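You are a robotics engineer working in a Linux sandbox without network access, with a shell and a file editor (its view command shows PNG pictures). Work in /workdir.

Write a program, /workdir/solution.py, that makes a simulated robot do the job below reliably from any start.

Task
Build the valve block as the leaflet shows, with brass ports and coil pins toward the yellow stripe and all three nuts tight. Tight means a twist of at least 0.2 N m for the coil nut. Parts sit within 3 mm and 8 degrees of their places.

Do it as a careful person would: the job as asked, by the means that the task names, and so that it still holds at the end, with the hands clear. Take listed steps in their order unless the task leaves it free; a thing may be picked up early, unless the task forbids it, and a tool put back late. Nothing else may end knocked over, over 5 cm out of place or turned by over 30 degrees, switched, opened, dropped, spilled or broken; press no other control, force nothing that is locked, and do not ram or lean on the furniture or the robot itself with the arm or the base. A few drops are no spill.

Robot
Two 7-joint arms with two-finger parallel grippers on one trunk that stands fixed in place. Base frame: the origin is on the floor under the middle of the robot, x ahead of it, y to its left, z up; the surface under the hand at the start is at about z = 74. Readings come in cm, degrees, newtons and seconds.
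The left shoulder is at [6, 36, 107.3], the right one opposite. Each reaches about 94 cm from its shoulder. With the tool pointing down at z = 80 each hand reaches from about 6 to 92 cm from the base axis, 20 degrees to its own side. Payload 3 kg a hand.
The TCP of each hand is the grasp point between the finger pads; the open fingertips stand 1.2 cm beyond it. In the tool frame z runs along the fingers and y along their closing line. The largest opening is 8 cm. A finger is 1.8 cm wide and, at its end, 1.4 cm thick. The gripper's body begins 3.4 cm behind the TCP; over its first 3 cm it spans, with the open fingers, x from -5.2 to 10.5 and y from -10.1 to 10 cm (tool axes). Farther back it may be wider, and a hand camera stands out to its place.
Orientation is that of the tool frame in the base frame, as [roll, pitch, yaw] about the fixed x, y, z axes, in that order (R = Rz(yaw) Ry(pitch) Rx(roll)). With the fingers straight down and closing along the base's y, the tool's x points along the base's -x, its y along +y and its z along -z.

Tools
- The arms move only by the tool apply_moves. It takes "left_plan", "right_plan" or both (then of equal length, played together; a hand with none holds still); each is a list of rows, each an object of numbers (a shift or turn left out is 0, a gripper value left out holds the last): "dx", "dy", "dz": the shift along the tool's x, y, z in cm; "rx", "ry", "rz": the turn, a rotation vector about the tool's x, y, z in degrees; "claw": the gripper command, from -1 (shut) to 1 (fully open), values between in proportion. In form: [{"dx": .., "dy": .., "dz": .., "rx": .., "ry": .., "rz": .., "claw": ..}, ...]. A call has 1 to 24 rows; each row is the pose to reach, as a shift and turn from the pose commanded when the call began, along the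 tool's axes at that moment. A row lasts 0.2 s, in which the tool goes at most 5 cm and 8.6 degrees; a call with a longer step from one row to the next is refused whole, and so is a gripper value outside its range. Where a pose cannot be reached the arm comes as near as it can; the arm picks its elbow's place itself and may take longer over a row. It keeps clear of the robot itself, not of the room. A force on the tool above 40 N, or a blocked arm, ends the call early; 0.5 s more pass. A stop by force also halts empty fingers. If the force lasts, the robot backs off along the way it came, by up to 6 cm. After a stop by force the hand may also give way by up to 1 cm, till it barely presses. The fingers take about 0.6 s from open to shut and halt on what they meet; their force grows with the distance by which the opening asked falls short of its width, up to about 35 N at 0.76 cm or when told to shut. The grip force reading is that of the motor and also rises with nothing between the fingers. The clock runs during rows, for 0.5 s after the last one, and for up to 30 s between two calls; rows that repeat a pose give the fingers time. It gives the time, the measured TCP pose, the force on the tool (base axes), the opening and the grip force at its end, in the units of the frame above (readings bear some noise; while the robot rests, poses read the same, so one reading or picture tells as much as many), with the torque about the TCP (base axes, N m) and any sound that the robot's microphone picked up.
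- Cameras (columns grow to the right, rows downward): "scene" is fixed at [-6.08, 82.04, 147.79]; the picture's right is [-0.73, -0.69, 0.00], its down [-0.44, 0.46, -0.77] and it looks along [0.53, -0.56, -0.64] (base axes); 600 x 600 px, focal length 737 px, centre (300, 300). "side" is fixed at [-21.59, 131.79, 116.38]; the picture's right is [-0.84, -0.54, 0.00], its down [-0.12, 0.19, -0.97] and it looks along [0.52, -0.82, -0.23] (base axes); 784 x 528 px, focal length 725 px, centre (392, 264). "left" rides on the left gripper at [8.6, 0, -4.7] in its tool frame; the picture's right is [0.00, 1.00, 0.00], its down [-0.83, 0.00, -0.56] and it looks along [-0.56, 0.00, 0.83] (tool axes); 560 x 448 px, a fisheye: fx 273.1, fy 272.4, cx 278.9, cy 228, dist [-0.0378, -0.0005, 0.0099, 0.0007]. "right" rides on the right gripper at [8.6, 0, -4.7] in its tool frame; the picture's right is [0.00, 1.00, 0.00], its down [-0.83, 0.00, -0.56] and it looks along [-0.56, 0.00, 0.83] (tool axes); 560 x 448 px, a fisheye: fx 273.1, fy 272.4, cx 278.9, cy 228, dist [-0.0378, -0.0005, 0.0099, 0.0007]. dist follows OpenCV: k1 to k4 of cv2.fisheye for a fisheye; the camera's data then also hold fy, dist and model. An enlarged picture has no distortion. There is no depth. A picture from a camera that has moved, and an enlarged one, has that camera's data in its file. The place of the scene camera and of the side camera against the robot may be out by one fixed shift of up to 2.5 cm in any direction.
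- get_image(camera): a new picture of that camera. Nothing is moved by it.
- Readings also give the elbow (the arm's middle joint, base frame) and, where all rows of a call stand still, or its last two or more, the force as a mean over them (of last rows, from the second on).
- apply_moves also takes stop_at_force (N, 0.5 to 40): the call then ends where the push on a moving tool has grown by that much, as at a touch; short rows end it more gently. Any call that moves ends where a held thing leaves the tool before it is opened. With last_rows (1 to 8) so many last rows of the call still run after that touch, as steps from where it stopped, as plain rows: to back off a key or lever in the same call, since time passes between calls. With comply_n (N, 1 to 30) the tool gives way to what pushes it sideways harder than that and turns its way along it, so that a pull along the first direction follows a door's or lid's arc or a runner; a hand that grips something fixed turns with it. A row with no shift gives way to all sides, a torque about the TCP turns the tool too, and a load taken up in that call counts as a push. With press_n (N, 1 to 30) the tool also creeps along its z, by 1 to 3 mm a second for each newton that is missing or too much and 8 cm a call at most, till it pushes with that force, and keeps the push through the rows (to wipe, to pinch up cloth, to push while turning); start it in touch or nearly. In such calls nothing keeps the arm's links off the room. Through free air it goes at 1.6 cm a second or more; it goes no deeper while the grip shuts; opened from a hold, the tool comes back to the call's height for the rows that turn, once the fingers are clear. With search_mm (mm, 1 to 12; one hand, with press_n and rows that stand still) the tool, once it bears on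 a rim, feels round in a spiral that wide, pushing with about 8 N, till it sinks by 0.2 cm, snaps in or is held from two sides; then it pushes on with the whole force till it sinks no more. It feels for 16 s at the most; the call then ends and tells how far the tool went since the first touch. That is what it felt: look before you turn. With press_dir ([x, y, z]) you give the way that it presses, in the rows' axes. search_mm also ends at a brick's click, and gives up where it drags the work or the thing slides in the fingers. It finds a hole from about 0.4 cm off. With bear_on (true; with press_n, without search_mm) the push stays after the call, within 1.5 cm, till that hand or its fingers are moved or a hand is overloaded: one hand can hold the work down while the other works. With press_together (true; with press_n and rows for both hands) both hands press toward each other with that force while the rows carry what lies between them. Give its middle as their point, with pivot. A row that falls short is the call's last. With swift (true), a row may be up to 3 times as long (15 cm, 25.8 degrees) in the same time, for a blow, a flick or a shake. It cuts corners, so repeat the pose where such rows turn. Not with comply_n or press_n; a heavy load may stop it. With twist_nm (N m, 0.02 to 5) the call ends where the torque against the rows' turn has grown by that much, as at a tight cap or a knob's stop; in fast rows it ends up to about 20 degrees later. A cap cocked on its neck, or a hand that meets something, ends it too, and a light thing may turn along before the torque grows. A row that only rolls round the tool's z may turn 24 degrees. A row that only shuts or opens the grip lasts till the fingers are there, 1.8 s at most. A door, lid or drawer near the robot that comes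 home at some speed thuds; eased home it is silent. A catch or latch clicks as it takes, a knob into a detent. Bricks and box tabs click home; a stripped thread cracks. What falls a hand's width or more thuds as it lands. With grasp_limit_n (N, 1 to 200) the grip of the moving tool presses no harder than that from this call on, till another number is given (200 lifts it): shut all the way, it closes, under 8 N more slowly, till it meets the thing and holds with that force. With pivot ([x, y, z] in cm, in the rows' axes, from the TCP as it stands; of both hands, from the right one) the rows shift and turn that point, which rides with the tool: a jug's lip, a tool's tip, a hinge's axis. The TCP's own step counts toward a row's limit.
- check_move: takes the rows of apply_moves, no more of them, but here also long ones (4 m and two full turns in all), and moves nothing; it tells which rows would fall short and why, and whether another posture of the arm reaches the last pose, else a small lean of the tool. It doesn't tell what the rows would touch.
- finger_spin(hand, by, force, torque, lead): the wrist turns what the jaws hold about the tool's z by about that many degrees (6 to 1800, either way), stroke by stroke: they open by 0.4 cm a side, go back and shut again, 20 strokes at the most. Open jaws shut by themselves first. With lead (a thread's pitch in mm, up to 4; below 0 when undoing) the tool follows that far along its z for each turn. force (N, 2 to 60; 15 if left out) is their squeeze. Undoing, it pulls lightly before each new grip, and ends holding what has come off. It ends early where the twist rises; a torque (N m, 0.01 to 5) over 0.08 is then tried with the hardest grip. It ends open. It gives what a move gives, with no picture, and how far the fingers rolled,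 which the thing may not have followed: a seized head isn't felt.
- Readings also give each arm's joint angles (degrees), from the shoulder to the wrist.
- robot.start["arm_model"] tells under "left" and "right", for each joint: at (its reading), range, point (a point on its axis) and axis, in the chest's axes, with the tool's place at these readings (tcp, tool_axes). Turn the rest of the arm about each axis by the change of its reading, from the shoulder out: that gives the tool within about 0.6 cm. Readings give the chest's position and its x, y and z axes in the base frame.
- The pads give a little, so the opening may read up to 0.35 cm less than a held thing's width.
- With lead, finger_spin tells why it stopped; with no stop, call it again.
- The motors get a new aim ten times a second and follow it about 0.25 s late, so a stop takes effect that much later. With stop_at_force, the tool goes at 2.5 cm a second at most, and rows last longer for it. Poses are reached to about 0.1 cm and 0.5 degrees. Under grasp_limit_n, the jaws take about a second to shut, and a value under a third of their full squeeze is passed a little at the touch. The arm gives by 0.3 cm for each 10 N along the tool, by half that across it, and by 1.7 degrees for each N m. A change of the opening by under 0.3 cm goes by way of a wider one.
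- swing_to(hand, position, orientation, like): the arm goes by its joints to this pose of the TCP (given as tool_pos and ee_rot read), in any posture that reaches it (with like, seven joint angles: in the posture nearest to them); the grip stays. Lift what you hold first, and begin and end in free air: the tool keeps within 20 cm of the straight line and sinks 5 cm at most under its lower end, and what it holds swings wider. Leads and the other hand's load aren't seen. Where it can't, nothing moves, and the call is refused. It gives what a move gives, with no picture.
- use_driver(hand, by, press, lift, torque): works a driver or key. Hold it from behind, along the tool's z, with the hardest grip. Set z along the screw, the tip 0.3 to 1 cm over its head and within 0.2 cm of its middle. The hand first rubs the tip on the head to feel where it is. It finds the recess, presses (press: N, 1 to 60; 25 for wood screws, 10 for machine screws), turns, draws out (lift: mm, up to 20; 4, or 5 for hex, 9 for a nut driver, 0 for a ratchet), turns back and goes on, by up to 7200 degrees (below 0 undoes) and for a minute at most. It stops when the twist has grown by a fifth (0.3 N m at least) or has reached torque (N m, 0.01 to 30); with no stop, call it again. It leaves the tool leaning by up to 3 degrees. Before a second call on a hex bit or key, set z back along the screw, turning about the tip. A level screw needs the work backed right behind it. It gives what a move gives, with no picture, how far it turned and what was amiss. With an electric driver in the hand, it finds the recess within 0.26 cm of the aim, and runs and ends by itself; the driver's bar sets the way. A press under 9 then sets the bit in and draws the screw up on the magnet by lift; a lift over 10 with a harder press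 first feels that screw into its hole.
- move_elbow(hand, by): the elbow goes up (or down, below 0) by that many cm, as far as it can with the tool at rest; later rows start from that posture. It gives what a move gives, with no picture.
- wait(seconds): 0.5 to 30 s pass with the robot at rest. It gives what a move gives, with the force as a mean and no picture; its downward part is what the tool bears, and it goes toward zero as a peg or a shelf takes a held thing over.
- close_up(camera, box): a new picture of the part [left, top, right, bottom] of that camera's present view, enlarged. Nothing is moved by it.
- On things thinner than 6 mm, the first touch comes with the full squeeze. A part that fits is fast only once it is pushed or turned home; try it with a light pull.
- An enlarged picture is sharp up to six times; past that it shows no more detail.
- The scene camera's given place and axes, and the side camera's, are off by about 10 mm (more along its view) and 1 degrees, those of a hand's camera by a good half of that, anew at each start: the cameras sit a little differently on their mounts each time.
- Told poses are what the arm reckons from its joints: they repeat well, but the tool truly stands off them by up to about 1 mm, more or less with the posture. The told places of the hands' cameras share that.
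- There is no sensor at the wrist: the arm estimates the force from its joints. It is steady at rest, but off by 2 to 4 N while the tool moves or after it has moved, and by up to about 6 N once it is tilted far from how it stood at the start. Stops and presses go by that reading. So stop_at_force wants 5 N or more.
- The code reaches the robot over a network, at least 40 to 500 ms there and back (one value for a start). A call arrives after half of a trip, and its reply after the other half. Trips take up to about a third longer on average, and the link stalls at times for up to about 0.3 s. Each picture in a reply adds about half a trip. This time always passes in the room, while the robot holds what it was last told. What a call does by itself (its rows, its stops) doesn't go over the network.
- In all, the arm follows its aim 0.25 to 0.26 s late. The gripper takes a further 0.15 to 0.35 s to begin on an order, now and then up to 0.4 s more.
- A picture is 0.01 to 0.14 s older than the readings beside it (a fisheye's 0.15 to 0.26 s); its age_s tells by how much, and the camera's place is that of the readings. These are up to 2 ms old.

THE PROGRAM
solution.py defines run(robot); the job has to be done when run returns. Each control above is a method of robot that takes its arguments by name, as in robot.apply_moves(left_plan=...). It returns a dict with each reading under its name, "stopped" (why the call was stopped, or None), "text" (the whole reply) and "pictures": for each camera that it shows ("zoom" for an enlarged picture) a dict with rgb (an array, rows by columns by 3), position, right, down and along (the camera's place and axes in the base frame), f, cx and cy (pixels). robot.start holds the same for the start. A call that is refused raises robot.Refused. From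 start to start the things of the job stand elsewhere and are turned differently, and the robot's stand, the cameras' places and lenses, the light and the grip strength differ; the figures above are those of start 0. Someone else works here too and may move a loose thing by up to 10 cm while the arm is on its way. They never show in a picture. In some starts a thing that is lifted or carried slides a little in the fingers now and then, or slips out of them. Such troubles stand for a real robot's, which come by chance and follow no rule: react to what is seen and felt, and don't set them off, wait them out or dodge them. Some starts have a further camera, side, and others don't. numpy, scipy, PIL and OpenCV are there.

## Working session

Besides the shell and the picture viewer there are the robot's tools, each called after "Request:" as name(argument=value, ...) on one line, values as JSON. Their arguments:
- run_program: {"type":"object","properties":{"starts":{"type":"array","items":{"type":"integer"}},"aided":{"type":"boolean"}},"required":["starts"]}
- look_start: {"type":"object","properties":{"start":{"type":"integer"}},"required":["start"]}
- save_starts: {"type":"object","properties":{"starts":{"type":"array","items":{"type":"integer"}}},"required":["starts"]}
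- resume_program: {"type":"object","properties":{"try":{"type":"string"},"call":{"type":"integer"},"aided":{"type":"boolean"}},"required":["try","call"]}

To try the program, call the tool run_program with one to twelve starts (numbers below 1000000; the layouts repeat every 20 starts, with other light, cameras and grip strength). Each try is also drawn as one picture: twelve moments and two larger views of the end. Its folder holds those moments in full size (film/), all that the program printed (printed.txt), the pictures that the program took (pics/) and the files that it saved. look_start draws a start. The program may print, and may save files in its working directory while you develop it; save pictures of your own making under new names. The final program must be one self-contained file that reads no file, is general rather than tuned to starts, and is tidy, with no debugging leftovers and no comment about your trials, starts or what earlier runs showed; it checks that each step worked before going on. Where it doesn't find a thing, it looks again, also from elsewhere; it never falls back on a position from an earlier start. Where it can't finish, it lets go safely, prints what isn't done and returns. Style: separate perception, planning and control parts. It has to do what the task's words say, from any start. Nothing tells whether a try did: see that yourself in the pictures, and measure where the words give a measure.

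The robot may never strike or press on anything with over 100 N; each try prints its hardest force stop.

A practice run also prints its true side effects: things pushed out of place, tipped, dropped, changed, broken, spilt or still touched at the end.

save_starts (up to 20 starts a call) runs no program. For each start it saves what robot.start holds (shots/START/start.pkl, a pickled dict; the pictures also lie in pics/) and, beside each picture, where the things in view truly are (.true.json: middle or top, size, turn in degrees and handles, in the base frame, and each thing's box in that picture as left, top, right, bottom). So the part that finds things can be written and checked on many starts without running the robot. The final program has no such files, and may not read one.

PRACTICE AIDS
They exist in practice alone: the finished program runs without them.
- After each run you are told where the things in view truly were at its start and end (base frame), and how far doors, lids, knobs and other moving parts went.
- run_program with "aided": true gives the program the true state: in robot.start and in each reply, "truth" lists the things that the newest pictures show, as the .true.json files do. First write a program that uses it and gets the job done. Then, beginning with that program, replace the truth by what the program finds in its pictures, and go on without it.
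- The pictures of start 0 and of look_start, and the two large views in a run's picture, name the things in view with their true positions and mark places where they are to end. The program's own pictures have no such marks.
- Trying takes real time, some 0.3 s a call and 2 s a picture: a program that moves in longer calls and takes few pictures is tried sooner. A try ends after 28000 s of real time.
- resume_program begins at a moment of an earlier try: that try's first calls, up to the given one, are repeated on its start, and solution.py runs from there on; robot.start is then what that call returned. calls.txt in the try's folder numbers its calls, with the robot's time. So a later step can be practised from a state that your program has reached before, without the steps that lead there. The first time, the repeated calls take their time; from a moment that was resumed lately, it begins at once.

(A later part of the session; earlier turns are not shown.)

```bash
cd /workdir && cat src/c_kin.py src/d_plan.py
```

```text
# ======================================================================================
# Planning
# ======================================================================================

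TRAVEL_HEIGHT = TABLE + 14.0


def surface_points(boxes, spacing):
    points = []
    for item in boxes:
        axes = [np.linspace(-1, 1, int(np.ceil(2 * half / spacing)) + 1) for half in item.half]
        grid = np.stack(np.meshgrid(*axes), -1).reshape(-1, 3)
        points.append(moved(item.pose, grid[abs(grid).max(1) == 1] * item.half))
    return np.concatenate(points)


@functools.cache
def hand_points(opening):
    boxes = hand_boxes(opening)
    fine, coarse = surface_points(boxes, 0.8), surface_points(boxes, 2.5)
    return np.r_[fine[fine[:, 2] > -7.5], coarse[coarse[:, 2] <= -7.5]]


def clearance(points, obstacles, most=10.0):
    """The least distance from the points to the obstacles, counted up to `most`."""
    low, high = points.min(0), points.max(0)
    for item in obstacles:
        centre = item.pose[:3, 3]
        if norm(centre - np.clip(centre, low, high)) - norm(item.half) - item.radius < most:
            outside = np.maximum(abs((points - centre) @ item.pose[:3, :3]) - item.half, 0)
            most = min(most, np.sqrt(np.einsum("ij,ij->i", outside, outside).min()) - item.radius)
    return most


def hand_clearance(pose, opening, obstacles, most=4.0):
    return clearance(moved(pose, hand_points(round(opening, 1))), obstacles, most)


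def lowest_point(pose, opening):
    return moved(pose, hand_points(round(opening, 1)))[:, 2].min()


class Chain:
    """The kinematics of one arm."""

    LINK_RADIUS = 5.8
    ELBOW_ROOM = 3.5

    def __init__(self, start, side):
        model = start["arm_model"][side]
        chest = shift(*start["chest position"])
        chest[:3, :3] = np.transpose(start["chest axes"])
        self.outward = 1.0 if side == "left" else -1.0
        self.zero = np.array(model["at"])
        self.low, self.high = np.transpose(model["range"])
        self.points = moved(chest, model["point"])
        self.axes = np.array(model["axis"]) @ chest[:3, :3].T
        self.tool = chest @ shift(*model["tcp"])
        self.tool[:3, :3] = Rotation.from_matrix(chest[:3, :3] @ np.transpose(model["tool_axes"])).as_matrix()
        self.shoulder = self.points[0]

    def forward(self, joints):
        """The tool's pose, and a point and the axis of each joint."""
        pose, points, axes = np.eye(4), [], []
        for point, axis, angle in zip(self.points, self.axes, np.radians(joints - self.zero)):
            points.append(pose[:3, :3] @ point + pose[:3, 3])
            axes.append(pose[:3, :3] @ axis)
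            pose[:3, :3] = pose[:3, :3] @ cv2.Rodrigues(axis * angle)[0]
            pose[:3, 3] = points[-1] - pose[:3, :3] @ point
        return pose @ self.tool, np.array(points), np.array(axes)

    def solve(self, goal, joints, keep_swivel=False):
        """The joint angles nearest to `joints` that give the pose, or None."""
        weights = np.array([1, 1, 0.1 if keep_swivel else 1, 1, 1, 1, 1])
        for _ in range(30):
            pose, points, axes = self.forward(joints)
            twist = cv2.Rodrigues(goal[:3, :3] @ pose[:3, :3].T)[0].ravel()
            error = np.r_[(goal[:3, 3] - pose[:3, 3]) / 40, twist]
            if norm(error) < 2e-3:
                return joints
            jacobian = np.c_[np.cross(axes, pose[:3, 3] - points) / 40, axes].T * weights
            step = weights * (jacobian.T @ np.linalg.solve(jacobian @ jacobian.T + 1e-4 * np.eye(6), error))
            joints = joints + np.degrees(step) / max(1.0, abs(step).max() / 0.5)
        return None

    def slack(self, joints):
        """About how many degrees a posture keeps from its limits, a stretched elbow and one stuck out to the wall."""
        if joints is None:
            return -np.inf
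        stuck_out = self.shoulder[1] - self.forward(joints)[1][3, 1] if self.outward < 0 else -np.inf
        return min((joints - self.low).min(), (self.high - joints).min(), joints[3] - 34,
                   2 * (self.ELBOW_ROOM - stuck_out))

    def posture(self, pose):
        """The posture for a pose with the elbow as high as may be, or None where it is not within easy reach."""
        offset = pose[:3, 3] - self.shoulder
        roll = self.outward * self.describe(pose)[5] - 45
        if norm(offset - 21 * pose[:3, 2]) > 80:
            return None
        for swivel in (0, 20, -20, 40, -40):
            seed = np.array([-self.outward * heading(offset) - swivel, 30, swivel, 110, 0, 40, roll])
            joints = self.solve(pose, seed, keep_swivel=True)
            if joints is None or self.slack(joints) > 6:
                return joints
        return None

    def forearm(self, joints):
        """The centres of balls that cover the forearm, which bulges to one side at the wrist."""
        _, points, axes = self.forward(joints)
        centres = np.linspace(points[3], points[4], 8)
        return np.r_[centres, centres[-3:] + axes[5] * [[5.0], [6.5], [7.0]]]

    def describe(self, pose):
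        """Position, lean and the wrist's roll from the middle of its range."""
        axis = np.cross(-UP, pose[:3, 2])
        lean = axis / max(norm(axis), 1e-9) * np.degrees(np.arctan2(norm(axis), -pose[2, 2]))
        yaw = heading(-to_pose(np.r_[0, 0, 0, -lean])[:3, :3] @ pose[:3, 0])
        roll = wrapped(yaw - heading(pose[:3, 3] - self.shoulder) + 45 * self.outward)
        return np.r_[pose[:3, 3], lean[:2], roll]

    def compose(self, values):
        yaw = values[5] + heading(values[:3] - self.shoulder) - 45 * self.outward
        return to_pose(np.r_[values[:5], 0]) @ hand_pose((0, 0, 0), yaw)

    def line(self, start, goal, step=4.5):
        """Poses along a straight line, with the wrist rolling the way that it is able to."""
        a, b = self.describe(start), self.describe(goal)
        count = max(1, int(np.ceil(norm(b[:3] - a[:3]) / step)))
        while True:
            poses = [self.compose(values) for values in np.linspace(a, b, count + 1)]
            largest = max(gap(p, q)[1] for p, q in zip(poses, poses[1:]))
            if largest <= 8.2:
                return poses[1:]
            count = int(np.ceil(count * largest / 8.0))


Leg = namedtuple("Leg", "posture poses")


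def plan_postures(chain, joints, poses, obstacles):
    """Splits a path into legs, with a change of the elbow's place between them where one is needed."""
    legs, least = [Leg(None, [])], min(2.0, chain.slack(joints) - 1)
    for before, pose in zip(poses, poses[1:]):
        after = chain.solve(pose, joints)
        if chain.slack(after) < least:
            after = chain.posture(pose)
            change = None if after is None else chain.solve(before, after)
            if chain.slack(change) < least or abs(change - joints).max() > 90:
                return None
            legs.append(Leg(change, []))
        if clearance(chain.forearm(after), obstacles) < chain.LINK_RADIUS + 1:
            return None
        legs[-1].poses.append(pose)
        joints = after
    final = chain.posture(poses[-1])
    return legs + ([Leg(final, [])] if final is not None and 12 < abs(final - joints).max() < 90 else [])


def plan_route(chain, joints, start, goal, opening, obstacles):
    """Legs that lead up, across and down to the goal, clear of the obstacles."""
    margin = min(2.5, *(hand_clearance(raised(pose, height), opening, obstacles) - 0.3
                        for pose in (start, goal) for height in (0, 3, 6)))

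    def over(pose, height, back):
        return shift(-back, 0, max(0.0, height - pose[2, 3])) @ pose

    detours = itertools.product((0, 8, 18), (0, 10, -12, 22), (0, 10, -12, 22))
    for lift, back_start, back_goal in sorted(detours, key=lambda detour: abs(np.array(detour)).sum()):
        height = TRAVEL_HEIGHT + lift
        stops = [start, over(start, height, 0), over(start, height, back_start),
                 over(goal, height, back_goal), over(goal, height, 0), goal]
        poses = [pose for a, b in zip(stops, stops[1:]) if not near(a, b, 1e-3, 1e-3) for pose in chain.line(a, b)]
        if all(hand_clearance(pose, opening, obstacles) >= max(margin, 0.1) for pose in poses):
            legs = plan_postures(chain, joints, [start, *poses], obstacles)
            if legs:
                return legs
    raise Failure("no clear way for the arm")


OPEN, AJAR, SHUT = 4.4, 3.6, 0.0
LOOK_HEIGHT = 6.0
# Where the TCP goes on each part (along it, and above its underside), and how far it may be let fall.
GRIP_POINT = {"plate": (-3.2, 1.15), "body": (-1.0, 2.4), "coil": (0.0, 2.2), "nut": (0.0, 1.5)}
MOST_FALL = {"plate": 0.75, "body": 0.35, "coil": 0.15, "nut": 0.05}

Grasp = namedtuple("Grasp", "cost arm yaw pitch twist opening")
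Transfer = namedtuple("Transfer", "thing grasp relay")
Tightening = namedtuple("Tightening", "turner first_yaw stroke holder path opening")


def grip_pose(thing, yaw, pitch):
    """The hand's pose in the frame of a part."""
    along, height = GRIP_POINT[thing.kind.layer]
    grip = hand_pose((0, along if yaw % 180 or thing.kind is NUT else thing.kind.middle[1] - 0.4, height), yaw, pitch)
    tips = thing.pose[2, 3] + lowest_point(grip, OPEN)
    return raised(grip, max(0.0, TABLE + (0.1 if thing.kind is PLATE else 0.3) - tips))


class Planner:
    """Chooses hands, grips and places from what is known of the bench."""

    def __init__(self, bench, arms):
        self.bench, self.arms = bench, arms
        self.setbacks = []

    @staticmethod
    def accessible(arm, pose, opening, obstacles, margin=0.4):
        """Whether the hand can come straight down to the pose."""
        heights = (0, 1.5, 3, 4.5, LOOK_HEIGHT, max(LOOK_HEIGHT, TRAVEL_HEIGHT - pose[2, 3]))
        return (all(hand_clearance(raised(pose, height), opening, obstacles) > margin for height in heights)
                and all(arm.chain.posture(raised(pose, height)) is not None for height in (0, heights[-1])))

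    def grasps(self, thing, square):
        """The ways to take a part, the best first. A grasp that is not square turns the part as it shuts."""
        yaws = range(0, 360, 30) if thing.kind is NUT else (90, 270) if square else (90, 270, 0, 180)
        twists = (0,) if square or thing.kind is NUT else (0, -15, 15, -30, 30)
        pitches = (0, -12, 12, -24, 24) if not square else (0,) if thing.kind in (PLATE, NUT) else (0, -12, 12)
        grasps = []
        for arm, yaw, pitch, twist in itertools.product(self.arms, yaws, pitches, twists):
            crosswise = thing.kind is not NUT and yaw % 180 == 0
            width = thing.kind.high[1] - thing.kind.low[1] + 1.2 if crosswise else OPEN
            values = arm.chain.describe(thing.pose @ hand_pose((0, 0, 0), yaw + twist))
            cost = (abs(pitch) / 8 + abs(twist) / 10 + 5 * crosswise + (values[5] / 150) ** 2
                    + abs(values[1] - arm.chain.shoulder[1]) / 40 + (thing.kind is PLATE and yaw == 90)
                    + 2 * self.setbacks.count((thing.kind, arm, yaw)))
            grasps.append(Grasp(cost, arm, yaw, pitch, twist, min(8.0, width + abs(twist) / 25)))
        return sorted(grasps, key=lambda grasp: grasp.cost)

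    def can_take(self, thing, grasp, obstacles):
        pose = thing.pose @ grip_pose(thing, grasp.yaw + grasp.twist, grasp.pitch)
        return self.accessible(grasp.arm, pose, grasp.opening, obstacles)

    def release_height(self, kind, station, grip):
        """How far above its seat the hand has to let a part go, or None where that is too far."""
        seated, boxes = self.bench.seat(station, kind) @ grip, self.bench.block_boxes()
        return next((height for height in np.arange(0.04, MOST_FALL[kind.layer], 0.05)
                     if hand_clearance(raised(seated, height), AJAR, boxes) > 0.1), None)

    def can_fit(self, arm, kind, station, grip):
        pose = self.bench.seat(station, kind) @ grip
        sweep = (0, 45, 90, 135, 170) if kind is NUT else (0,)
        return (all(self.accessible(arm, pose @ turn("z", roll), AJAR, self.bench.leaflet_boxes()) for roll in sweep)
                and self.release_height(kind, station, grip) is not None)

    def direct_grasp(self, thing, station, obstacles):
        return next((grasp for grasp in self.grasps(thing, square=True) if self.can_take(thing, grasp, obstacles)
                     and self.can_fit(grasp.arm, thing.kind, station, grip_pose(thing, grasp.yaw, grasp.pitch))), None)

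    def places(self, thing, arm, grip, opening):
        """Poses at which an arm can set a part down, the handiest first."""
        obstacles, spots = self.bench.obstacles(but=thing), self.bench.bare_spots
        costs = norm(spots - thing.middle, axis=1) + 1.5 * norm(spots - (48, 10 * arm.chain.outward, TABLE), axis=1)
        clear = (spot for spot in spots[costs.argsort()] if clearance(spot[None], obstacles) > 7)
        for spot in itertools.islice(clear, 0, 60, 3):
            for yaw in sorted(range(-150, 181, 30), key=abs):
                pose = shift(*spot) @ turn("z", heading(thing.pose[:3, 0]) + yaw) @ shift(0, -thing.kind.middle[1])
                if self.accessible(arm, pose @ grip, opening, obstacles, 1.0):
                    yield pose

    def transfer(self, kind, station):
        """A part and a grasp that bring it to the station, or else to a place from which that can be done."""
        things = [thing for thing in self.bench.loose if thing.kind is kind]
        if not things:
            raise Failure(f"no {kind.name} was found")
        direct = [Transfer(thing, self.direct_grasp(thing, station, self.bench.obstacles(but=thing)), None)
                  for thing in things]
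        if any(plan.grasp for plan in direct):
            return min((plan for plan in direct if plan.grasp), key=lambda plan: plan.grasp.cost)
        for thing in things:
            obstacles = self.bench.obstacles(but=thing)
            possible = (grasp for grasp in self.grasps(thing, square=False) if self.can_take(thing, grasp, obstacles))
            for grasp in itertools.islice(possible, 4):
                for pose in self.places(thing, grasp.arm, grip_pose(thing, grasp.yaw, grasp.pitch), grasp.opening):
                    if all(self.direct_grasp(Thing(kind, pose @ turn("z", yaw)), station, obstacles) for yaw in (-8, 8)):
                        return Transfer(thing, grasp, pose)
        raise Failure(f"no hand can get at the {kind.name}")

    def viewpoint(self, arm, point, roll, pitch, distance):
        """A pose from which a hand's camera looks at a point, with about that pitch, or None."""
        obstacles = self.bench.obstacles()
        for change in (0, -12, 12, -24):
            pose = arm.chain.compose(np.r_[point, 0, 0, roll]) @ turn("y", pitch + change)
            camera = pose @ arm.camera.mount
            pose = shift(*(point - distance * camera[:3, 2] - camera[:3, 3])) @ pose
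            pose = raised(pose, max(0.0, TRAVEL_HEIGHT - 1.5 - lowest_point(pose, OPEN)))
            if hand_clearance(pose, OPEN, obstacles) > 1.8 and arm.chain.posture(pose) is not None:
                return pose
        return None

    def nut_grip(self, station):
        return moved(self.bench.seat(station, NUT), (0, *GRIP_POINT["nut"]))

    def sweep(self, arm, station, obstacles, margin):
        """The yaw at which the longest free tightening stroke on a nut begins, and its length."""
        point = self.nut_grip(station)
        poses = [arm.chain.compose(np.r_[point, 0, 0, roll]) for roll in range(140, -141, -10)]
        joints = arm.chain.posture(poses[len(poses) // 2])
        if joints is None or clearance(arm.chain.forearm(joints), obstacles) < Chain.LINK_RADIUS + margin:
            return 0.0, 0.0
        runs = itertools.groupby(poses, lambda pose: hand_clearance(pose, AJAR, obstacles, 3) > margin)
        longest = max((list(run) for free, run in runs if free), key=len, default=poses[:1])
        spare = max(0, len(longest) - 18)
        return heading(-longest[spare // 2][:3, 0]), 10.0 * (len(longest) - spare - 1)

    def tightenings(self, station):
        """Ways to tighten a nut while the other hand keeps the manifold from turning along, the best first."""
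        bench, short = self.bench, []
        others = bench.leaflet_boxes() + bench.block_boxes()[1:] + [thing.box(0.3) for thing in bench.loose]
        for path, opening in itertools.chain(nut_holds(station), corner_stops(station)):
            poses = [bench.manifold @ step for step in path]
            if any(hand_clearance(pose, opening, others, 0.4) < 0.3 for pose in poses[::-1]):
                continue
            for turner, holder in itertools.permutations(self.arms):
                joints = holder.chain.posture(poses[-1])
                if joints is None or holder.chain.posture(poses[0]) is None:
                    continue
                room = arm_boxes(holder.chain, joints, poses[-1], opening) + bench.leaflet_boxes()
                plan = Tightening(turner, *self.sweep(turner, station, room, 2.0), holder, path, opening)
                middle = hand_pose(self.nut_grip(station), plan.first_yaw - plan.stroke / 2)
                if plan.stroke >= 30 and self.accessible(turner, middle, AJAR, room, 2.0):
                    if plan.stroke >= 70:
                        yield plan
                    else:
                        short.append(plan)
        yield from sorted(short, key=lambda plan: -plan.stroke)


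def nut_holds(station):
    """Paths in the manifold's frame, with their openings, that lead round the nut at the other end."""
    if STATIONS[station]:
        for pitch, yaw in itertools.product((45, 30, -30, 60), range(0, 360, 15)):
            hold = hand_pose((-STATIONS[station], POST_Y, 0), yaw, pitch) @ shift(z=-0.5)
            tips = moved(hold, corners((-0.9, 0, 1.2), (0.9, 0, 1.2)))[:, 2].min()
            hold = raised(hold, SEAT["nut"] + 0.35 - tips)
            yield [raised(hold, height) for height in (6, 4, 2, 0)], OPEN + 0.4


def corner_stops(station):
    """Paths in the manifold's frame that set shut fingertips in the way of a corner that would swing round."""
    for lean, end in itertools.product((25, 15, 35, 45, 55), (1, -1)):
        if end * STATIONS[station] <= 0:
            for pose in fingertip_poses(lean):
                stop = shift(7.7, -3.3) @ pose
                path = [shift(1, -1, height) @ stop for height in (12, 9, 6, 4, 2, 0)] + [stop]
                yield [turn("z", 90 - 90 * end) @ step for step in path], SHUT


@functools.cache
def fingertip_poses(lean):
    """Poses of a shut hand of that lean whose fingertips touch a low wall at y = 0, from x = 0 on."""
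    poses = []
    for way, yaw in itertools.product(range(-120, 46, 15), range(0, 360, 15)):
        pose = turn("z", way) @ turn("y", lean) @ hand_pose((0, 0, 0), yaw)
        points = moved(pose, hand_points(SHUT))
        floor = points[norm(points, axis=1) < 3, 2].min() - 1.3
        low = points[points[:, 2] < floor + BLOCK_TOP + 0.1]
        touching = low[low[:, 1] > low[:, 1].max() - 0.1]
        if points[:, 2].min() > floor + 0.8 and norm(touching, axis=1).max() < 3:
            poses.append(shift(-touching[:, 0].min(), -low[:, 1].max(), -floor) @ pose)
    return poses


def arm_boxes(chain, joints, pose, opening):
    """The room that an arm takes up."""
    links = [Box(shift(*point), np.zeros(3), chain.LINK_RADIUS) for point in chain.forearm(joints)]
    return hand_boxes(opening, pose) + links
```

```bash
cd /workdir && sed -n 1,300p src/b_see.py
```

```text
# ======================================================================================
# Perception
# ======================================================================================

# How redness, blueness and lightness change on the way into a solid of that colour.
EDGE_SIGNS = {"green": (-0.6, -0.2, 0), "red": (0.6, 0, 0), "blue": (-0.3, 0.6, 0),
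              "yellow": (0.1, -1.0, 0), "metal": (-0.8, 2.0, 0), "black": (0, 0.5, -0.7)}


def ramp(values, zero, one):
    return np.clip((values - zero) / (one - zero), 0, 1)


def tones(rgb):
    """Log redness, blueness and lightness of each pixel."""
    smooth = cv2.GaussianBlur(rgb.astype(np.float32), (0, 0), 0.8) + 8
    red, green, blue = np.log(smooth).transpose(2, 0, 1)
    return np.dstack([red - green, blue - green, np.log(smooth.mean(2))])


def table_tone(rgb):
    """The commonest warm hue of a picture of the table."""
    pixels = tones(rgb).reshape(-1, 3)
    pixels = pixels[pixels[:, 0] - pixels[:, 1] > 0.08]
    hue = np.median(pixels[:, :2], 0)
    for _ in range(5):
        hue = np.median(pixels[norm(pixels[:, :2] - hue, axis=1) < 0.06, :2], 0)
    return hue


def camera_pose(picture):
    pose = shift(*picture["position"])
    pose[:3, :3] = Rotation.from_matrix(np.c_[picture["right"], picture["down"], picture["along"]]).as_matrix()
    return pose


class View:
    """A picture, with the pose of its camera and its tones told from the table's."""

    def __init__(self, picture, mount, table_hue):
        self.pose, self.mount = camera_pose(picture), mount
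        self.focal = np.array([picture["f"], picture.get("fy", picture["f"])])
        self.centre = np.array([picture["cx"], picture["cy"]])
        self.distortion = picture["dist"] if picture.get("model") == "fisheye" else None
        self.tones = tones(picture["rgb"])
        self.tones[..., :2] -= table_hue
        table = norm(self.tones[..., :2], axis=2) < 0.06
        self.tones[..., 2] -= np.median(self.tones[table if table.mean() > 0.02 else ..., 2])
        self.hidden = np.zeros(table.shape, np.uint8)

    @property
    def eye(self):
        return self.pose[:3, 3]

    def corrected(self, mount_error):
        view = copy.copy(self)
        view.mount = self.mount @ mount_error
        view.pose = view.mount @ inv(self.mount) @ self.pose
        return view

    def bent(self, angle):
        return angle * np.polyval([*self.distortion[::-1], 1], angle ** 2)

    def project(self, points):
        local = (np.asarray(points) - self.eye) @ self.pose[:3, :3]
        across, depth = local[..., :2], local[..., 2:]
        if self.distortion is None:
            return across / np.maximum(depth, 0.5) * self.focal + self.centre
        radius = norm(across, axis=-1, keepdims=True) + 1e-9
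        return across / radius * self.bent(np.arctan2(radius, depth)) * self.focal + self.centre

    def rays(self, pixels):
        across = (np.asarray(pixels) - self.centre) / self.focal
        if self.distortion is not None:
            angles, radius = np.linspace(0, 1.5, 300), norm(across, axis=-1, keepdims=True) + 1e-9
            across = across / radius * np.tan(np.interp(radius, self.bent(angles), angles))
        return np.insert(across, 2, 1, axis=-1) @ self.pose[:3, :3].T

    def on_level(self, pixel, height):
        """The point at that height which a pixel shows."""
        ray = self.rays(pixel)
        return self.eye + ray * (height - self.eye[2]) / min(ray[2], -1e-3)

    def pixels_per_cm(self, point):
        return self.focal[0] / norm(point - self.eye)

    def without(self, boxes):
        """This view, leaving out what the boxes cover."""
        height, width = self.hidden.shape
        rays = self.rays(np.dstack(np.meshgrid(np.arange(0.5, width, 2), np.arange(0.5, height, 2))))
        covered = np.zeros(rays.shape[:2], np.uint8)
        for item in boxes:
            eye, half = moved(inv(item.pose), self.eye), item.half + item.radius + 0.1
            local = np.moveaxis(rays @ item.pose[:3, :3], -1, 0) + 1e-12
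            middle, spread = -eye[:, None, None] / local, half[:, None, None] / abs(local)
            covered |= np.maximum((middle - spread).max(0), 0) < (middle + spread).min(0)
        view = copy.copy(self)
        view.hidden = self.hidden | cv2.resize(covered, (width, height), interpolation=cv2.INTER_NEAREST)
        return view

    def table_outline(self):
        _, labels, stats, _ = cv2.connectedComponentsWithStats((self.likeness("table") > 0.5).astype(np.uint8))
        if len(stats) < 2:
            raise Failure("the table is out of sight")
        return cv2.convexHull(cv2.findNonZero((labels == 1 + stats[1:, cv2.CC_STAT_AREA].argmax()).astype(np.uint8)))

    def likeness(self, colour):
        """From 0 to 1, how well each pixel has that colour."""
        red, blue, light = self.tones.transpose(2, 0, 1)
        if colour == "hole":
            return 1 - self.likeness("green")
        if colour == "metal":
            return 0.5 + 0.3 * self.likeness("grey")
        if colour == "ink":
            return ramp(light, 0.0, -0.3)
        if colour == "table":
            return ramp(np.hypot(red, blue), 0.1, 0.04) * ramp(light, -1.5, -1.1)
        if colour == "green":
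            return ramp(red, -0.2, -0.45) * ramp(blue, 0.2, 0.05)
        if colour == "blue":
            return ramp(blue, 0.3, 0.5) * ramp(red, -0.2, -0.4)
        if colour == "red":
            return ramp(red, 0.3, 0.6) * ramp(blue, -0.3, -0.1)
        if colour == "yellow":
            return ramp(blue, -0.1, -0.28) * ramp(red, -0.3, -0.15) * ramp(red, 0.7, 0.5)
        plain = ramp(blue, 0.02, 0.08) * ramp(blue, 0.5, 0.35) * ramp(abs(red + 0.05), 0.35, 0.2)
        if colour == "black":
            very_dark = ramp(light, -0.9, -1.3) * ramp(np.hypot(red, blue - 0.1), 0.4, 0.25)
            return np.maximum(plain * ramp(light, -0.1, -0.5), very_dark)
        return plain * ramp(light, -1.0, -0.5)


def sample(image, pixels, outside=0):
    pixels = np.asarray(pixels, np.float32)
    values = cv2.remap(image, pixels.reshape(len(pixels), -1, 2), None, cv2.INTER_LINEAR, borderValue=outside)
    return values.reshape(pixels.shape[:-1] + image.shape[2:])


def outlines(view, model, pose):
    """The shapes of a model, hindmost first, each with its outline in pixels and in the model.

    A model is a list of groups of convex solids: a base, then stacks that stand on it in a row along x.
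    """
    eye = moved(inv(pose), view.eye)
    for group in [model[0], *sorted(model[1:], key=lambda group: -abs(round(middle_of([group])[0], 1) - eye[0]))]:
        for solid in sorted(group, key=lambda solid: -norm(solid.points.mean(0) - eye)):
            for shape in [solid, *(mark for mark in solid.marks if mark.normal @ (eye - mark.points[0]) > 0.5)]:
                pixels = view.project(moved(pose, shape.points))
                hull = cv2.convexHull(pixels.astype(np.float32), returnPoints=False).ravel()
                yield shape, pixels[hull], shape.points[hull]


def fill(image, polygon, value):
    cv2.fillConvexPoly(image, np.round(polygon * 8).astype(np.int32), value, shift=3)


def edge_directions(image):
    """Two layers that agree between two pictures where both have an edge running the same way."""
    image = cv2.GaussianBlur(image.astype(np.float32), (0, 0), 0.7)
    dx, dy = (np.atleast_3d(cv2.Sobel(image, -1, 1 - k, k)) / 4 for k in (0, 1))
    energy = (dx ** 2 + dy ** 2).sum(2) + 1e-9
    weight = ramp(np.sqrt(energy), 0.04, 0.16) / energy
    return [(dx ** 2 - dy ** 2).sum(2) * weight, 2 * (dx * dy).sum(2) * weight]


Match = namedtuple("Match", "score quality pose")


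def match_model(view, model, poses, radius, colour=None, detail=9.0):
    """Slides the model's picture at each pose by up to `radius` to where its colours and edges agree best.

    The score is the area explained, and the quality its share of what could be explained.
    More of `colour` right round the model counts against it.
    """
    middle = middle_of(model)
    scale = view.pixels_per_cm(moved(poses[0], middle))
    shrink = max(1, round(scale / detail))
    reach, border, rim = int(radius * scale / shrink) + 1, 250, int(0.7 * scale / shrink) + 2
    names = sorted({shape.colour for group in model for solid in group for shape in (solid, *solid.marks)} - {None})

    def reduced(image):
        return cv2.resize(image.astype(np.float32), None, fx=1 / shrink, fy=1 / shrink, interpolation=cv2.INTER_AREA)

    shown = cv2.erode(reduced(view.hidden == 0), None)
    votes = [reduced(2 * view.likeness(name) - 1) for name in names] + edge_directions(reduced(view.tones * (2, 2, 1)))
    votes = [np.pad(vote * shown, border) for vote in votes + ([reduced(view.likeness(colour))] if colour else [])]
    matches = [Match(0.0, 0.0, poses[0])]
    for pose in poses:
        shapes = [(shape, (pixels + 0.5) / shrink - 0.5 + border) for shape, pixels, _ in outlines(view, model, pose)]
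        every = np.concatenate([pixels for _, pixels in shapes])
        low, high = every.min(0).astype(int) - rim, every.max(0).astype(int) + rim + 2
        if low.min() < reach or (high + reach > votes[0].shape[::-1]).any():
            continue
        labels = np.zeros((high - low)[::-1], np.uint8)
        for shape, pixels in shapes:
            fill(labels, pixels - low, (names + [None]).index(shape.colour) + 1)
        masks = [labels == index + 1 for index in range(len(names) + 1)]
        templates = masks[:-1] + [1.5 * layer for layer in edge_directions(0.2 * np.dstack(masks))]
        most = sum(mask.sum() for mask in masks[:-1]) + np.hypot(*templates[-2:]).sum()
        distance = cv2.distanceTransform((labels == 0).astype(np.uint8), cv2.DIST_L2, 3)
        templates.append(-0.5 * ((distance > 1) & (distance <= rim)))
        window = np.s_[low[1] - reach:high[1] + reach, low[0] - reach:high[0] + reach]
        scores = sum(cv2.matchTemplate(vote[window], template.astype(np.float32), cv2.TM_CCORR)
                     for vote, template in zip(votes, templates))
        _, best, _, where = cv2.minMaxLoc(scores)
        centre = moved(pose, middle)
        target = view.on_level(view.project(centre) + (np.array(where) - reach) * shrink, centre[2])
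        matches.append(Match(best * (shrink / scale) ** 2, best / most, shift(*(target - centre)) @ pose))
    return max(matches, key=lambda match: match.score)


def locate(view, model, pose, radius, spin, depth=0.0, **options):
    """The best match within a radius of a pose, turned by up to `spin` and nearer or farther by up to `depth`."""
    middle, steps = middle_of(model), int(np.ceil(spin / 12))
    for _ in range(2):
        ray = view.eye - moved(pose, middle)
        poses = [shift(*ray / norm(ray) * nearer) @ pose @ shift(*middle) @ turn("z", yaw) @ shift(*-middle)
                 for yaw in sorted(np.linspace(-spin, spin, 2 * steps + 1), key=abs)
                 for nearer in sorted(set(np.linspace(-depth, depth, 5)), key=abs)]
        match = match_model(view, model, poses, radius, **options)
        pose, radius, depth = match.pose, max(0.5, radius / 3), depth * 0.4
        spin, steps = 0.6 * spin / max(steps, 1), min(steps, 2)
    return match


def search(view, kind, height, model=None):
    """A match for each patch in a view that has the colour and about the size of that kind of thing."""
    model = model or kind.model
    mask = ((view.likeness(kind.colour) > 0.5) & (view.hidden == 0)).astype(np.uint8)
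    _, _, stats, centres = cv2.connectedComponentsWithStats(cv2.morphologyEx(mask, cv2.MORPH_OPEN, None))
    footprint, table = np.prod((kind.high - kind.low)[:2]), view.table_outline()
    for area, centre in zip(stats[1:, cv2.CC_STAT_AREA], centres[1:]):
        point = view.on_level(centre, height + kind.middle[2])
        on_table = within_work_area(point) and cv2.pointPolygonTest(table, centre, False) > 0
        if on_table and 0.15 < area / view.pixels_per_cm(point) ** 2 / footprint < 3.5:
            yield locate(view, model, shift(*(point - kind.middle)), 0.5 * np.sqrt(footprint),
                         0 if kind is NUT else 180, colour=kind.colour)


def within_work_area(point):
    return 15 < point[0] < 105 and -60 < point[1] < 80


def leaflet_spots():
    """Points that show paper, print and bare table, in the frame of the leaflet's lower edge."""
    def on_sheet(*lines):
        points = np.concatenate([np.linspace(start, end, count) for start, end, count in lines])
        return moved(turn("x", -LEAFLET_LEAN), np.insert(points, 1, 0, axis=1))

    return {"grey": on_sheet(((-20, 1.6), (20, 1.6), 16), ((-20.5, 3), (-20.5, 12), 4), ((20.5, 3), (20.5, 12), 4),
                             ((4, 6), (4, 12), 3), ((7, 11), (18, 11), 4), ((7, 3.3), (18, 3.3), 4)),
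            "ink": on_sheet(((-8, 6), (1, 3.5), 6), ((-6.5, 9.5), (1, 8), 3), ((7, 5.8), (17, 5.8), 5),
                            ((7, 8.3), (17, 8.3), 5)),
            "table": np.r_[np.linspace((-22, -1.5, 0), (22, -1.5, 0), 16), corners((-23, -0.5, 0), (23, 1, 0))]}


def find_leaflet(views):
    """The leaflet's pose, from a coarse and a fine search over all the views."""
    centre, span, step = np.array([78.0, 10.0, -90.0]), np.array([26.0, 40.0, 28.0]), np.array([1.3, 2.0, 4.0])
    for _ in range(2):
        axes = [np.arange(c - s, c + s + d / 2, d) for c, s, d in zip(centre, span, step)]
        grid = np.stack(np.meshgrid(*axes), -1).reshape(-1, 3)
        turns = Rotation.from_euler("z", grid[:, 2:], degrees=True).as_matrix()
        votes = np.zeros((len(grid), 2))
        for colour, spots in leaflet_spots().items():
            points = np.einsum("nij,kj->nki", turns, spots) + (grid * (1, 1, 0) + TABLE * UP)[:, None]
            for view in views:
                image = np.dstack([2 * view.likeness(colour) - 1, np.ones_like(view.hidden)])
                image[view.hidden > 0] = 0
                votes += sample(image.astype(np.float32), view.project(points)).sum(1)
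        best = votes[:, 0].argmax()
        centre, span, step = grid[best], step, step / 4
    score, shown = votes[best]
    if score < 0.5 * max(shown, 80):
        raise Failure("the leaflet was not found")
    return shift(*centre[:2], TABLE) @ turn("z", centre[2])


def read_leaflet(views, pose):
    """The bodies of the leaflet's finished block, station by station."""
    cells = moved(pose @ turn("x", -LEAFLET_LEAN), [ring(cell, 1.2, 1) for cell in LEAFLET_BODIES])
    hues = [sample(view.tones, view.project(cells)).mean(1)[:, :2] for view in views
            if not sample(view.hidden, view.project(cells), 1).any()]
    if not hues:
        raise Failure("the leaflet's picture is hidden")
    fits = np.mean(hues, 0) @ np.transpose([EDGE_SIGNS[kind.colour][:2] for kind in BODIES])
    ranked = sorted((fits[range(3), order].sum(), order) for order in itertools.permutations(range(3)))
    if ranked[-1][0] < ranked[-2][0] + 0.15:
        raise Failure("the leaflet's colours are unclear")
    return [BODIES[index] for index in ranked[-1][1]]


class Edges:
    """Points on a model's outlines, each paired with the edge next to it in the picture."""

    def __init__(self, view, model, pose, reach):
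        self.view = view
        covered, rows = view.hidden.copy(), [np.zeros((0, 11))]
```

```bash
cd /workdir && sed -n 300,600p src/b_see.py; cat dev/hooks.py dev/build.sh dev/lib.py
```

```text
        covered, rows = view.hidden.copy(), [np.zeros((0, 11))]
        for shape, pixels, points in reversed(list(outlines(view, model, pose))):
            if shape.weight and len(pixels) > 2:
                rows.append(self.visible_samples(shape, pixels, points, covered))
            if isinstance(shape, Solid):
                fill(covered, pixels, 1)
                cv2.polylines(covered, [np.round(pixels).astype(np.int32)], True, 1, 3)
        points, pixels, normals, signs, weights = np.split(np.concatenate(rows), [3, 5, 7, 10], axis=1)
        if len(points) < 12:
            raise Failure("the thing is out of sight")
        self.cm_per_pixel = (moved(pose, points) - view.eye) @ view.pose[:3, 2] / view.focal[0]
        offsets, strength = self.find(pixels, normals, signs, max(3, int(reach / np.median(self.cm_per_pixel))))
        self.points, self.normals, self.targets = points, normals, pixels + offsets[:, None] * normals
        self.expected = weights.ravel()
        self.weights = self.expected * ramp(strength, 0.04, 0.12)

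    @staticmethod
    def visible_samples(shape, pixels, points, covered):
        steps = np.roll(pixels, -1, 0) - pixels
        lengths = norm(steps, axis=1) + 1e-9
        ends = np.cumsum(lengths)
        along = np.linspace(0, ends[-1], max(8, int(ends[-1] / 5)), endpoint=False)
        side = np.searchsorted(ends, along, side="right")
        share = (1 - (ends[side] - along) / lengths[side])[:, None]
        at = pixels[side] + share * steps[side]
        sign = EDGE_SIGNS.get(shape.colour if isinstance(shape, Solid) else None, (0, 0, 0))
        rows = np.c_[points[side] + share * (np.roll(points, -1, 0) - points)[side], at,
                     steps[side][:, ::-1] * (1, -1) / lengths[side, None], np.tile([*sign, shape.weight], (len(at), 1))]
        inside = (at > 8).all(1) & (at < np.array(covered.shape[::-1]) - 9).all(1)
        return rows[inside & (sample(covered, at) == 0)]

    def find(self, pixels, normals, signs, reach):
        """Offset and strength of the best edge along each outward normal."""
        offsets = np.arange(-reach - 2, reach + 3)
        lines = pixels[:, None] + offsets[:, None] * normals[:, None]
        tangents = normals[:, None, ::-1] * (1, -1)
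        profile = np.mean([sample(self.view.tones, lines + step * tangents) for step in (-2, 0, 2)], 0)
        change = profile[:, :-2] - profile[:, 2:]
        strength = np.where(signs.any(1)[:, None], np.einsum("ijk,ik->ij", change, signs), norm(change, axis=2))
        before, here, after = strength[:, :-2], strength[:, 1:-1], strength[:, 2:]
        peaks = np.where((here >= before) & (here > after), np.maximum(here, 0), 0)
        best = np.arange(len(peaks)), (peaks * np.exp(-(offsets[2:-2] / reach) ** 2)).argmax(1)
        between = 0.5 * (after - before)[best] / np.maximum((2 * here - before - after)[best], 1e-6)
        return offsets[2:-2][best[1]] + np.clip(between, -0.5, 0.5), peaks[best]

    def errors(self, pose):
        misses = self.view.project(moved(pose, self.points)) - self.targets
        return np.einsum("ij,ij->i", misses, self.normals) * self.cm_per_pixel

    def residuals(self, pose, tolerance):
        """Weighted errors in which far misses count for little."""
        errors = self.errors(pose) / tolerance
        return np.sign(errors) * np.sqrt(self.weights * np.log1p(errors ** 2))

    def agreement(self, pose):
        """The share of the outlines that has an edge right on it."""
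        close = abs(self.errors(pose)) < np.maximum(0.05, 1.2 * self.cm_per_pixel)
        return self.weights[close].sum() / self.expected.sum()


Fit = namedtuple("Fit", "agreement pose")
LYING = (1.0, 1.0, 0.04, 0, 0, 20.0)


def fit_edges(view, model, pose, play=LYING, axes=np.eye(4), reaches=(0.35, 0.25, 0.15, 0.1, 0.07)):
    """Refines a pose on the picture's edges; `play` is how far it may shift along and turn about `axes`."""
    play = np.array(play, float)
    pivot = axes.copy()
    pivot[:3, 3] = moved(pose, middle_of(model))
    local, values = inv(pivot) @ pose, np.zeros((play > 0).sum())

    def posed(values):
        vector = np.zeros(6)
        vector[play > 0] = values
        return pivot @ to_pose(vector * play) @ local

    for reach in reaches:
        edges = Edges(view, model, posed(values), reach)
        values = least_squares(lambda v: np.r_[edges.residuals(posed(v), reach / 3), 4 * v], values,
                               xtol=1e-4, ftol=1e-4).x
    return Fit(edges.agreement(posed(values)), posed(values))


def calibrate(sightings, model, pose):
    """The error of a camera's mount that lets all its views of one thing agree, and that thing's fit.

    Each sighting is a view with the pose at which the thing seems to be in it.
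    """
    play = np.r_[np.ones(6), 3, 3, 0.05, 20, np.tile([0.05, 0.05, 0.05, 0.07, 0.07, 0.07], len(sightings))]
    values = np.zeros(len(play))

    def thing(values):
        x, y, z, yaw = (values * play)[6:10]
        return pose @ shift(x, y, z) @ turn("z", yaw)

    def as_seen(values):
        mount_error, arm_errors = (values * play)[:6], (values * play)[10:].reshape(-1, 6)
        return [view.mount @ inv(view.mount @ to_pose(mount_error + arm_error)) @ thing(values)
                for (view, _), arm_error in zip(sightings, arm_errors)]

    seen = [guess for _, guess in sightings]
    for reach, tolerance in ((0.08, 3.0), (0.08, 0.3), (0.1, 0.04), (0.08, 0.025)):
        edges = [Edges(view, model, guess, reach) for (view, _), guess in zip(sightings, seen)]
        values = least_squares(
            lambda v: np.concatenate([0.1 / tolerance * v, *(e.residuals(p, tolerance) for e, p in zip(edges, as_seen(v)))]),
            values, xtol=1e-4, ftol=1e-5).x
        if tolerance < 1:
            seen = as_seen(values)
    return to_pose(values[:6]), Fit(min(e.agreement(guess) for e, guess in zip(edges, seen)), thing(values))


class HandCamera:
    """The camera on a gripper. Its views leave out the hand."""

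    def __init__(self, robot, arm):
        self.robot, self.arm = robot, arm
        picture = robot.start["pictures"][arm.side]
        self.told_mount = inv(arm.pose) @ camera_pose(picture)
        self.error = np.eye(4)
        self.table_hue = table_tone(picture["rgb"])
        self.lens = View(picture, camera_pose(picture), self.table_hue)

    @property
    def mount(self):
        return self.told_mount @ self.error

    def view(self, picture):
        view = View(picture, self.arm.pose @ self.told_mount, self.table_hue).corrected(self.error)
        return view.without(hand_boxes(self.arm.width + 0.35, self.arm.pose)[:7])

    def wide(self):
        return self.view(self.robot.get_image(camera=self.arm.side)["pictures"][self.arm.side])

    def zoom(self, point, radius):
        local = moved(inv(self.arm.pose @ self.mount), point)
        size = np.array(self.lens.hidden.shape[::-1])
        half = min(self.lens.focal[0] * np.arctan(radius / norm(local)), size.min() / 2)
        centre = np.clip(self.lens.project(moved(self.lens.pose, local)), half, size - half)
        frame = np.r_[centre - half, centre + half].astype(int).tolist()
        return self.view(self.robot.close_up(camera=self.arm.side, box=frame)["pictures"]["zoom"])


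class Thing:
    def __init__(self, kind, pose):
        self.kind, self.pose = kind, pose

    @property
    def middle(self):
        return moved(self.pose, self.kind.middle)

    def box(self, margin=0.0):
        return box(self.kind.low - margin, self.kind.high + margin, self.pose)


class Bench:
    """What is known of the table and the things on it."""

    def __init__(self):
        self.leaflet = self.manifold = None
        self.stacks = [[] for _ in STATIONS]
        self.loose = []
        self.bare_spots = np.zeros((0, 3))

    def seat(self, station, kind):
        return self.manifold @ station_pose(station, SEAT[kind.layer])

    def leaflet_boxes(self):
        if self.leaflet is None:
            return []
        boxes = [box((-21, 0, 0), (21, 1, 29.7), self.leaflet @ turn("x", -LEAFLET_LEAN))]
        boxes += [box((-21, height * np.tan(np.radians(LEAFLET_LEAN)), 0), (21, 19.3, height), self.leaflet)
                  for height in (5, 10, 16)]
        return [item._replace(radius=1.0) for item in boxes]

    def block_boxes(self):
        if self.manifold is None:
            return []
        boxes = [box((-8.5, -3.2, 0), (8.5, 3.2, BLOCK_TOP), self.manifold),
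                 box((-9.4, -0.9, 0), (10.6, 0.9, 2.3), self.manifold)]
        for station, stack in enumerate(self.stacks):
            post = box((-0.4, -0.4, 0), (0.4, 0.4, POST_TOP - 0.15), self.manifold @ station_pose(station, 0))
            boxes += [post._replace(radius=0.15)] + [box(solid.points.min(0), solid.points.max(0), self.seat(station, kind))
                                                     for kind in stack for solid in kind.model[0]]
        return boxes

    def obstacles(self, but=None):
        return self.leaflet_boxes() + self.block_boxes() + [thing.box() for thing in self.loose if thing is not but]

    def find_fixtures(self, views):
        """Finds the leaflet and the manifold in views of the whole table."""
        self.leaflet, model, matches = find_leaflet(views), block_model(self.stacks), []
        for view in (view.without(self.leaflet_boxes()) for view in views):
            if any(self.stacks):
                matches.append(locate(view, model, locate(view, model, self.manifold, 12, 48, detail=4).pose, 2, 8))
            else:
                matches += search(view, MANIFOLD, TABLE)
        best = max(matches, key=lambda match: match.quality, default=None)
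        if not best or best.quality < 0.4:
            raise Failure("the manifold was not found")
        self.manifold = best.pose

    def find_parts(self, views):
        """Finds the parts that are still to be fitted, and bare places on the table."""
        self.loose, known = [], self.leaflet_boxes() + [item._replace(radius=0.3) for item in self.block_boxes()]
        rest = views
        for kind in (PLATE, *BODIES, COIL, NUT):
            wanted = (1 if kind in BODIES else len(STATIONS)) - sum(stack.count(kind) for stack in self.stacks)
            if wanted:
                rest, found = [view.without(known) for view in rest], []
                matches = [match for view in rest for match in search(view, kind, resting_heights(kind)[0])]
                for match in sorted(matches, key=lambda match: -match.quality):
                    thing = Thing(kind, match.pose)
                    if match.quality > 0.33 and all(norm(thing.middle - other.middle) > 2.4 for other in found):
                        found.append(thing)
                self.loose += found[:wanted]
                known = [thing.box(0.2) for thing in found[:wanted]]
        self.find_bare_spots(views)

    def find_bare_spots(self, views):
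        grid = np.dstack(np.broadcast_arrays(*np.meshgrid(np.arange(20.0, 85), np.arange(-45.0, 65)), TABLE))
        bare = np.max([sample(np.float32(view.likeness("table") * (view.hidden == 0)), view.project(grid))
                       for view in views], 0) > 0.5
        for thing in self.loose:
            if thing.pose[2, 3] < TABLE + 0.5:
                bare |= norm(grid - thing.middle, axis=2) < norm(thing.box().half) + 1
        depth = cv2.distanceTransform(np.pad(bare, 1).astype(np.uint8), cv2.DIST_L2, 5)[1:-1, 1:-1]
        self.bare_spots = grid[::3, ::3][depth[::3, ::3] > 7]

    def sight_manifold(self, view):
        """Measures the manifold's pose from close by."""
        model = block_model(self.stacks)
        fit = fit_edges(view, model, locate(view, model, level(self.manifold), 2.0, 6).pose)
        if fit.agreement < 0.5:
            raise Failure("the manifold is not where it was")
        self.manifold = fit.pose

    def sight_part(self, view, thing):
        """Measures a loose part's pose from close by."""
        kind, fits = thing.kind, []
        view = view.without(self.block_boxes())
        for height in resting_heights(kind):
            match = locate(view, kind.model, level(thing.pose, height), 2.5, 0 if kind is NUT else 180, colour=kind.colour)
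            if match.quality > 0.4:
                fits.append(fit_edges(view, kind.model, match.pose))
        best = max(fits, key=lambda fit: fit.agreement, default=None)
        if not best or best.agreement < 0.55:
            raise Failure(f"the {kind.name} is not where it was")
        thing.pose = best.pose

    def sight_on_post(self, view, kind, station):
        """The pose of a part on a station's post, told from its seat, or None if there is none."""
        seat = self.seat(station, kind)
        heights = np.arange(0, POST_TOP - SEAT[kind.layer] + 0.1, 0.2)
        match = match_model(view, kind.model, [seat @ shift(z=height) @ turn("z", yaw) for height in heights
                                               for yaw in (0, -7, 7, -15, 15)], 0.0)
        if match.quality < 0.3:
            return None
        top = match.pose[2, 3] + kind.high[2]
        post = box((-0.6, -0.6, min(top - TABLE, POST_TOP)), (0.6, 0.6, POST_TOP), self.manifold @ station_pose(station, 0))
        start = shift(*(seat - match.pose)[:2, 3]) @ match.pose
        fit = fit_edges(view.without([post] if top < TABLE + POST_TOP else []), kind.model, start, (0.03, 0.03, 1, 0, 0, 20))
        return inv(seat) @ fit.pose if fit.agreement > 0.4 else None


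def resting_heights(kind):
    return (TABLE + REST_HEIGHT, TABLE) if kind is PLATE else (TABLE,)


def sight_bare_manifold(view, pose):
    """Where the manifold, which may lie either way round, seems to be to a camera that is not calibrated."""
    match = max((locate(view, MANIFOLD.model, pose @ turn("z", yaw), 3.5, 4, depth=2, detail=7) for yaw in (0, 180)),
                key=lambda match: match.score)
    return fit_edges(view, MANIFOLD.model, match.pose, (2, 2, 2, 2, 2, 20))


def sight_in_hand(view, kind, hand, pose):
    """The pose in the hand's frame of a part that is held between the pads, at about that pose."""
    tilted = [hand @ turn("y", tilt) @ pose for tilt in (0, -6, 6, -14, 14)]
    fit = fit_edges(view, kind.model, match_model(view, kind.model, tilted, 1.0).pose, (0.6, 0.2, 0.6, 0, 6, 0), hand)
    if fit.agreement < 0.5:
        raise Failure(f"the {kind.name} does not lie in the hand as it should")
    return inv(hand) @ fit.pose


# ---------------- dev hooks ----------------
import pickle, time, traceback, builtins
np.set_printoptions(precision=2, suppress=True, linewidth=200)
_LOG = open('log.txt', 'w'); _S = dict(n=0, clock=0, truth={}, calls=0)
def log(*a): builtins.print(f"[{_S['clock']:.0f}s c{_S['calls']} p{_S['n']}]", *a, file=_LOG, flush=True)
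def print(*a): builtins.print(f"[c{_S['calls']}]", *[str(x)[:170] for x in a]); log('PRINT', *a)
def _fmt(x):
    if isinstance(x, np.ndarray) and x.shape == (4, 4): return str(to_vector(x))
    if isinstance(x, Fit): return f'agree {x.agreement:.2f} {_fmt(x.pose)}'
    if isinstance(x, Arm): return x.side
    if isinstance(x, Kind): return x.name
    if isinstance(x, Thing): return f'{x.kind.name}@{_fmt(x.pose)}'
    if isinstance(x, Tightening): return f'{x.turner.side} {x.first_yaw:.0f} {x.stroke} {_fmt(x.path[-1])} {x.opening}'
    if isinstance(x, (tuple, list)): return '(' + ', '.join(_fmt(y) for y in x[:14]) + ')'
    if isinstance(x, (float, np.floating)): return f'{x:.2f}'
    if isinstance(x, (View, Job, Bench, Planner)): return ''
    return str(x)[:100]
def _wrap(owner, name, args=True, after=None):
    f = owner[name] if isinstance(owner, dict) else getattr(owner, name)
    def g(*a, **k):
        try: r = f(*a, **k)
        except Exception as e: log(name, 'RAISED', repr(e)[:200]); raise
        log(name, *(map(_fmt, a) if args else ()), '->', _fmt(r), after(a, r) if after else ''); return r
    owner.__setitem__(name, g) if isinstance(owner, dict) else setattr(owner, name, g)
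for _n in ('fit_edges', 'calibrate', 'find_leaflet', 'read_leaflet', 'sight_in_hand'): _wrap(globals(), _n, False)
_wrap(Bench, 'find_parts', False, lambda a, r: _fmt(a[0].loose)); _wrap(Bench, 'find_fixtures', False, lambda a, r: _fmt(a[0].manifold))
_wrap(Bench, 'sight_on_post'); _wrap(Planner, 'transfer'); _wrap(Arm, 'change_posture', True, lambda a, r: a[0].joints)
for _n in ('lower', 'roll'): _wrap(Arm, _n, True, lambda a, r: f"at {a[0].pose[:3, 3]} {a[0].reading('ee_rot')[2]} F {a[0].reading('ft_force')} T {a[0].reading('wrist_torque')[2]} w {a[0].width} g {a[0].reading('finger_force')}")
for _n in ('take', 'set_down', 'tighten', 'fit', 'recover'): _wrap(Job, _n)
_view = HandCamera.view
def _v(self, picture):
    _S['n'] += 1; p = {k: v for k, v in picture.items() if k != 'rgb'}; b = _S['job'].bench
    cv2.imwrite(f"v{_S['n']}.jpg", picture['rgb'][..., ::-1], [cv2.IMWRITE_JPEG_QUALITY, 97, cv2.IMWRITE_JPEG_SAMPLING_FACTOR, cv2.IMWRITE_JPEG_SAMPLING_FACTOR_444])
    pickle.dump(dict(pic=p, tool=self.arm.pose, told=self.told_mount, error=self.error, hue=self.table_hue, width=self.arm.width, side=self.arm.side,
        manifold=b.manifold, leaflet=b.leaflet, stacks=[[k.name for k in s] for s in b.stacks], loose=[(t.kind.name, t.pose) for t in b.loose],
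        load=self.arm.load and (self.arm.load.kind.name, self.arm.load.pose), truth=_S['truth'], other=[tuple(x) for x in _S['job'].other(self.arm).boxes()]), open(f"v{_S['n']}.pkl", 'wb'))
    return _view(self, picture)
HandCamera.view = _v
_init = Job.__init__
def _i(self, robot): _S['job'] = self; _init(self, robot)
Job.__init__ = _i
class _Spy:
    def __init__(s, r): s.r = r; s.start = r.start; s.Refused = r.Refused
    def __getattr__(s, n):
        def g(**k):
            _S['calls'] += 1; r = getattr(s.r, n)(**k); _S['clock'] = r.get('clock', _S['clock'])
            if r.get('truth'): _S['truth'] = r['truth']
            if r.get('stopped'): log('STOPPED', r['stopped'][:200])
            for key in r:
                if 'sound' in key or 'heard' in key: log('SOUND', key, r[key])
            return r
        return g
_run = run
def run(robot):
    t = time.time()
    try: _run(_Spy(robot))
    except Exception: builtins.print(traceback.format_exc()[-900:]); log(traceback.format_exc())
    j = _S['job']; builtins.print('END', [len(s) for s in j.bench.stacks], j.tight, f"{time.time() - t:.0f}s real")
cd /workdir; cat src/a_geo.py src/b_see.py src/c_kin.py src/d_plan.py src/e_ctl.py src/f_job.py > solution.py
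[ "$1" = final ] || cat dev/hooks.py $1 >> solution.py
python3 -m py_compile solution.py; wc -l solution.py
from data import *
import time
for f in ('a_geo','b_see','c_kin'): exec(open(f'/workdir/src/{f}.py').read())
def true_pose(t):
    off={'seal plate':(0,1,0),'valve body':(0,1.4,0),'solenoid coil':(0,.6,0),'valve manifold':(-.6,0,0)}.get(t['name'],(0,0,0))
    return shift(*t['centre'][:2],t['foot_top_z'][0])@turn('z',t['yaw'])@shift(*off)
def campose(p):
    T=shift(*p['position']); T[:3,:3]=Rotation.from_matrix(np.c_[p['right'],p['down'],p['along']]).as_matrix(); return T
def draw(rgb,view,model,pose,txt='',gain=1.3):
    im=np.clip(rgb*gain,0,255).astype('u1').copy(); im[view.hidden>0]//=2
    e=Edges(view,model,pose,.1); er=abs(e.errors(pose))
    for p,w,x in zip(view.project(moved(pose,e.points)),e.weights,er):
        cv2.circle(im,tuple(np.round(p*4).astype(int).tolist()),4,(0,0,255) if w==0 else (0,255,0) if x<.025 else (255,255,0) if x<.05 else (255,0,0),-1,cv2.LINE_AA,2)
    im=np.ascontiguousarray(im[::-1,::-1]); cv2.putText(im,txt,(4,550),0,.7,(255,255,255),2); return im
```

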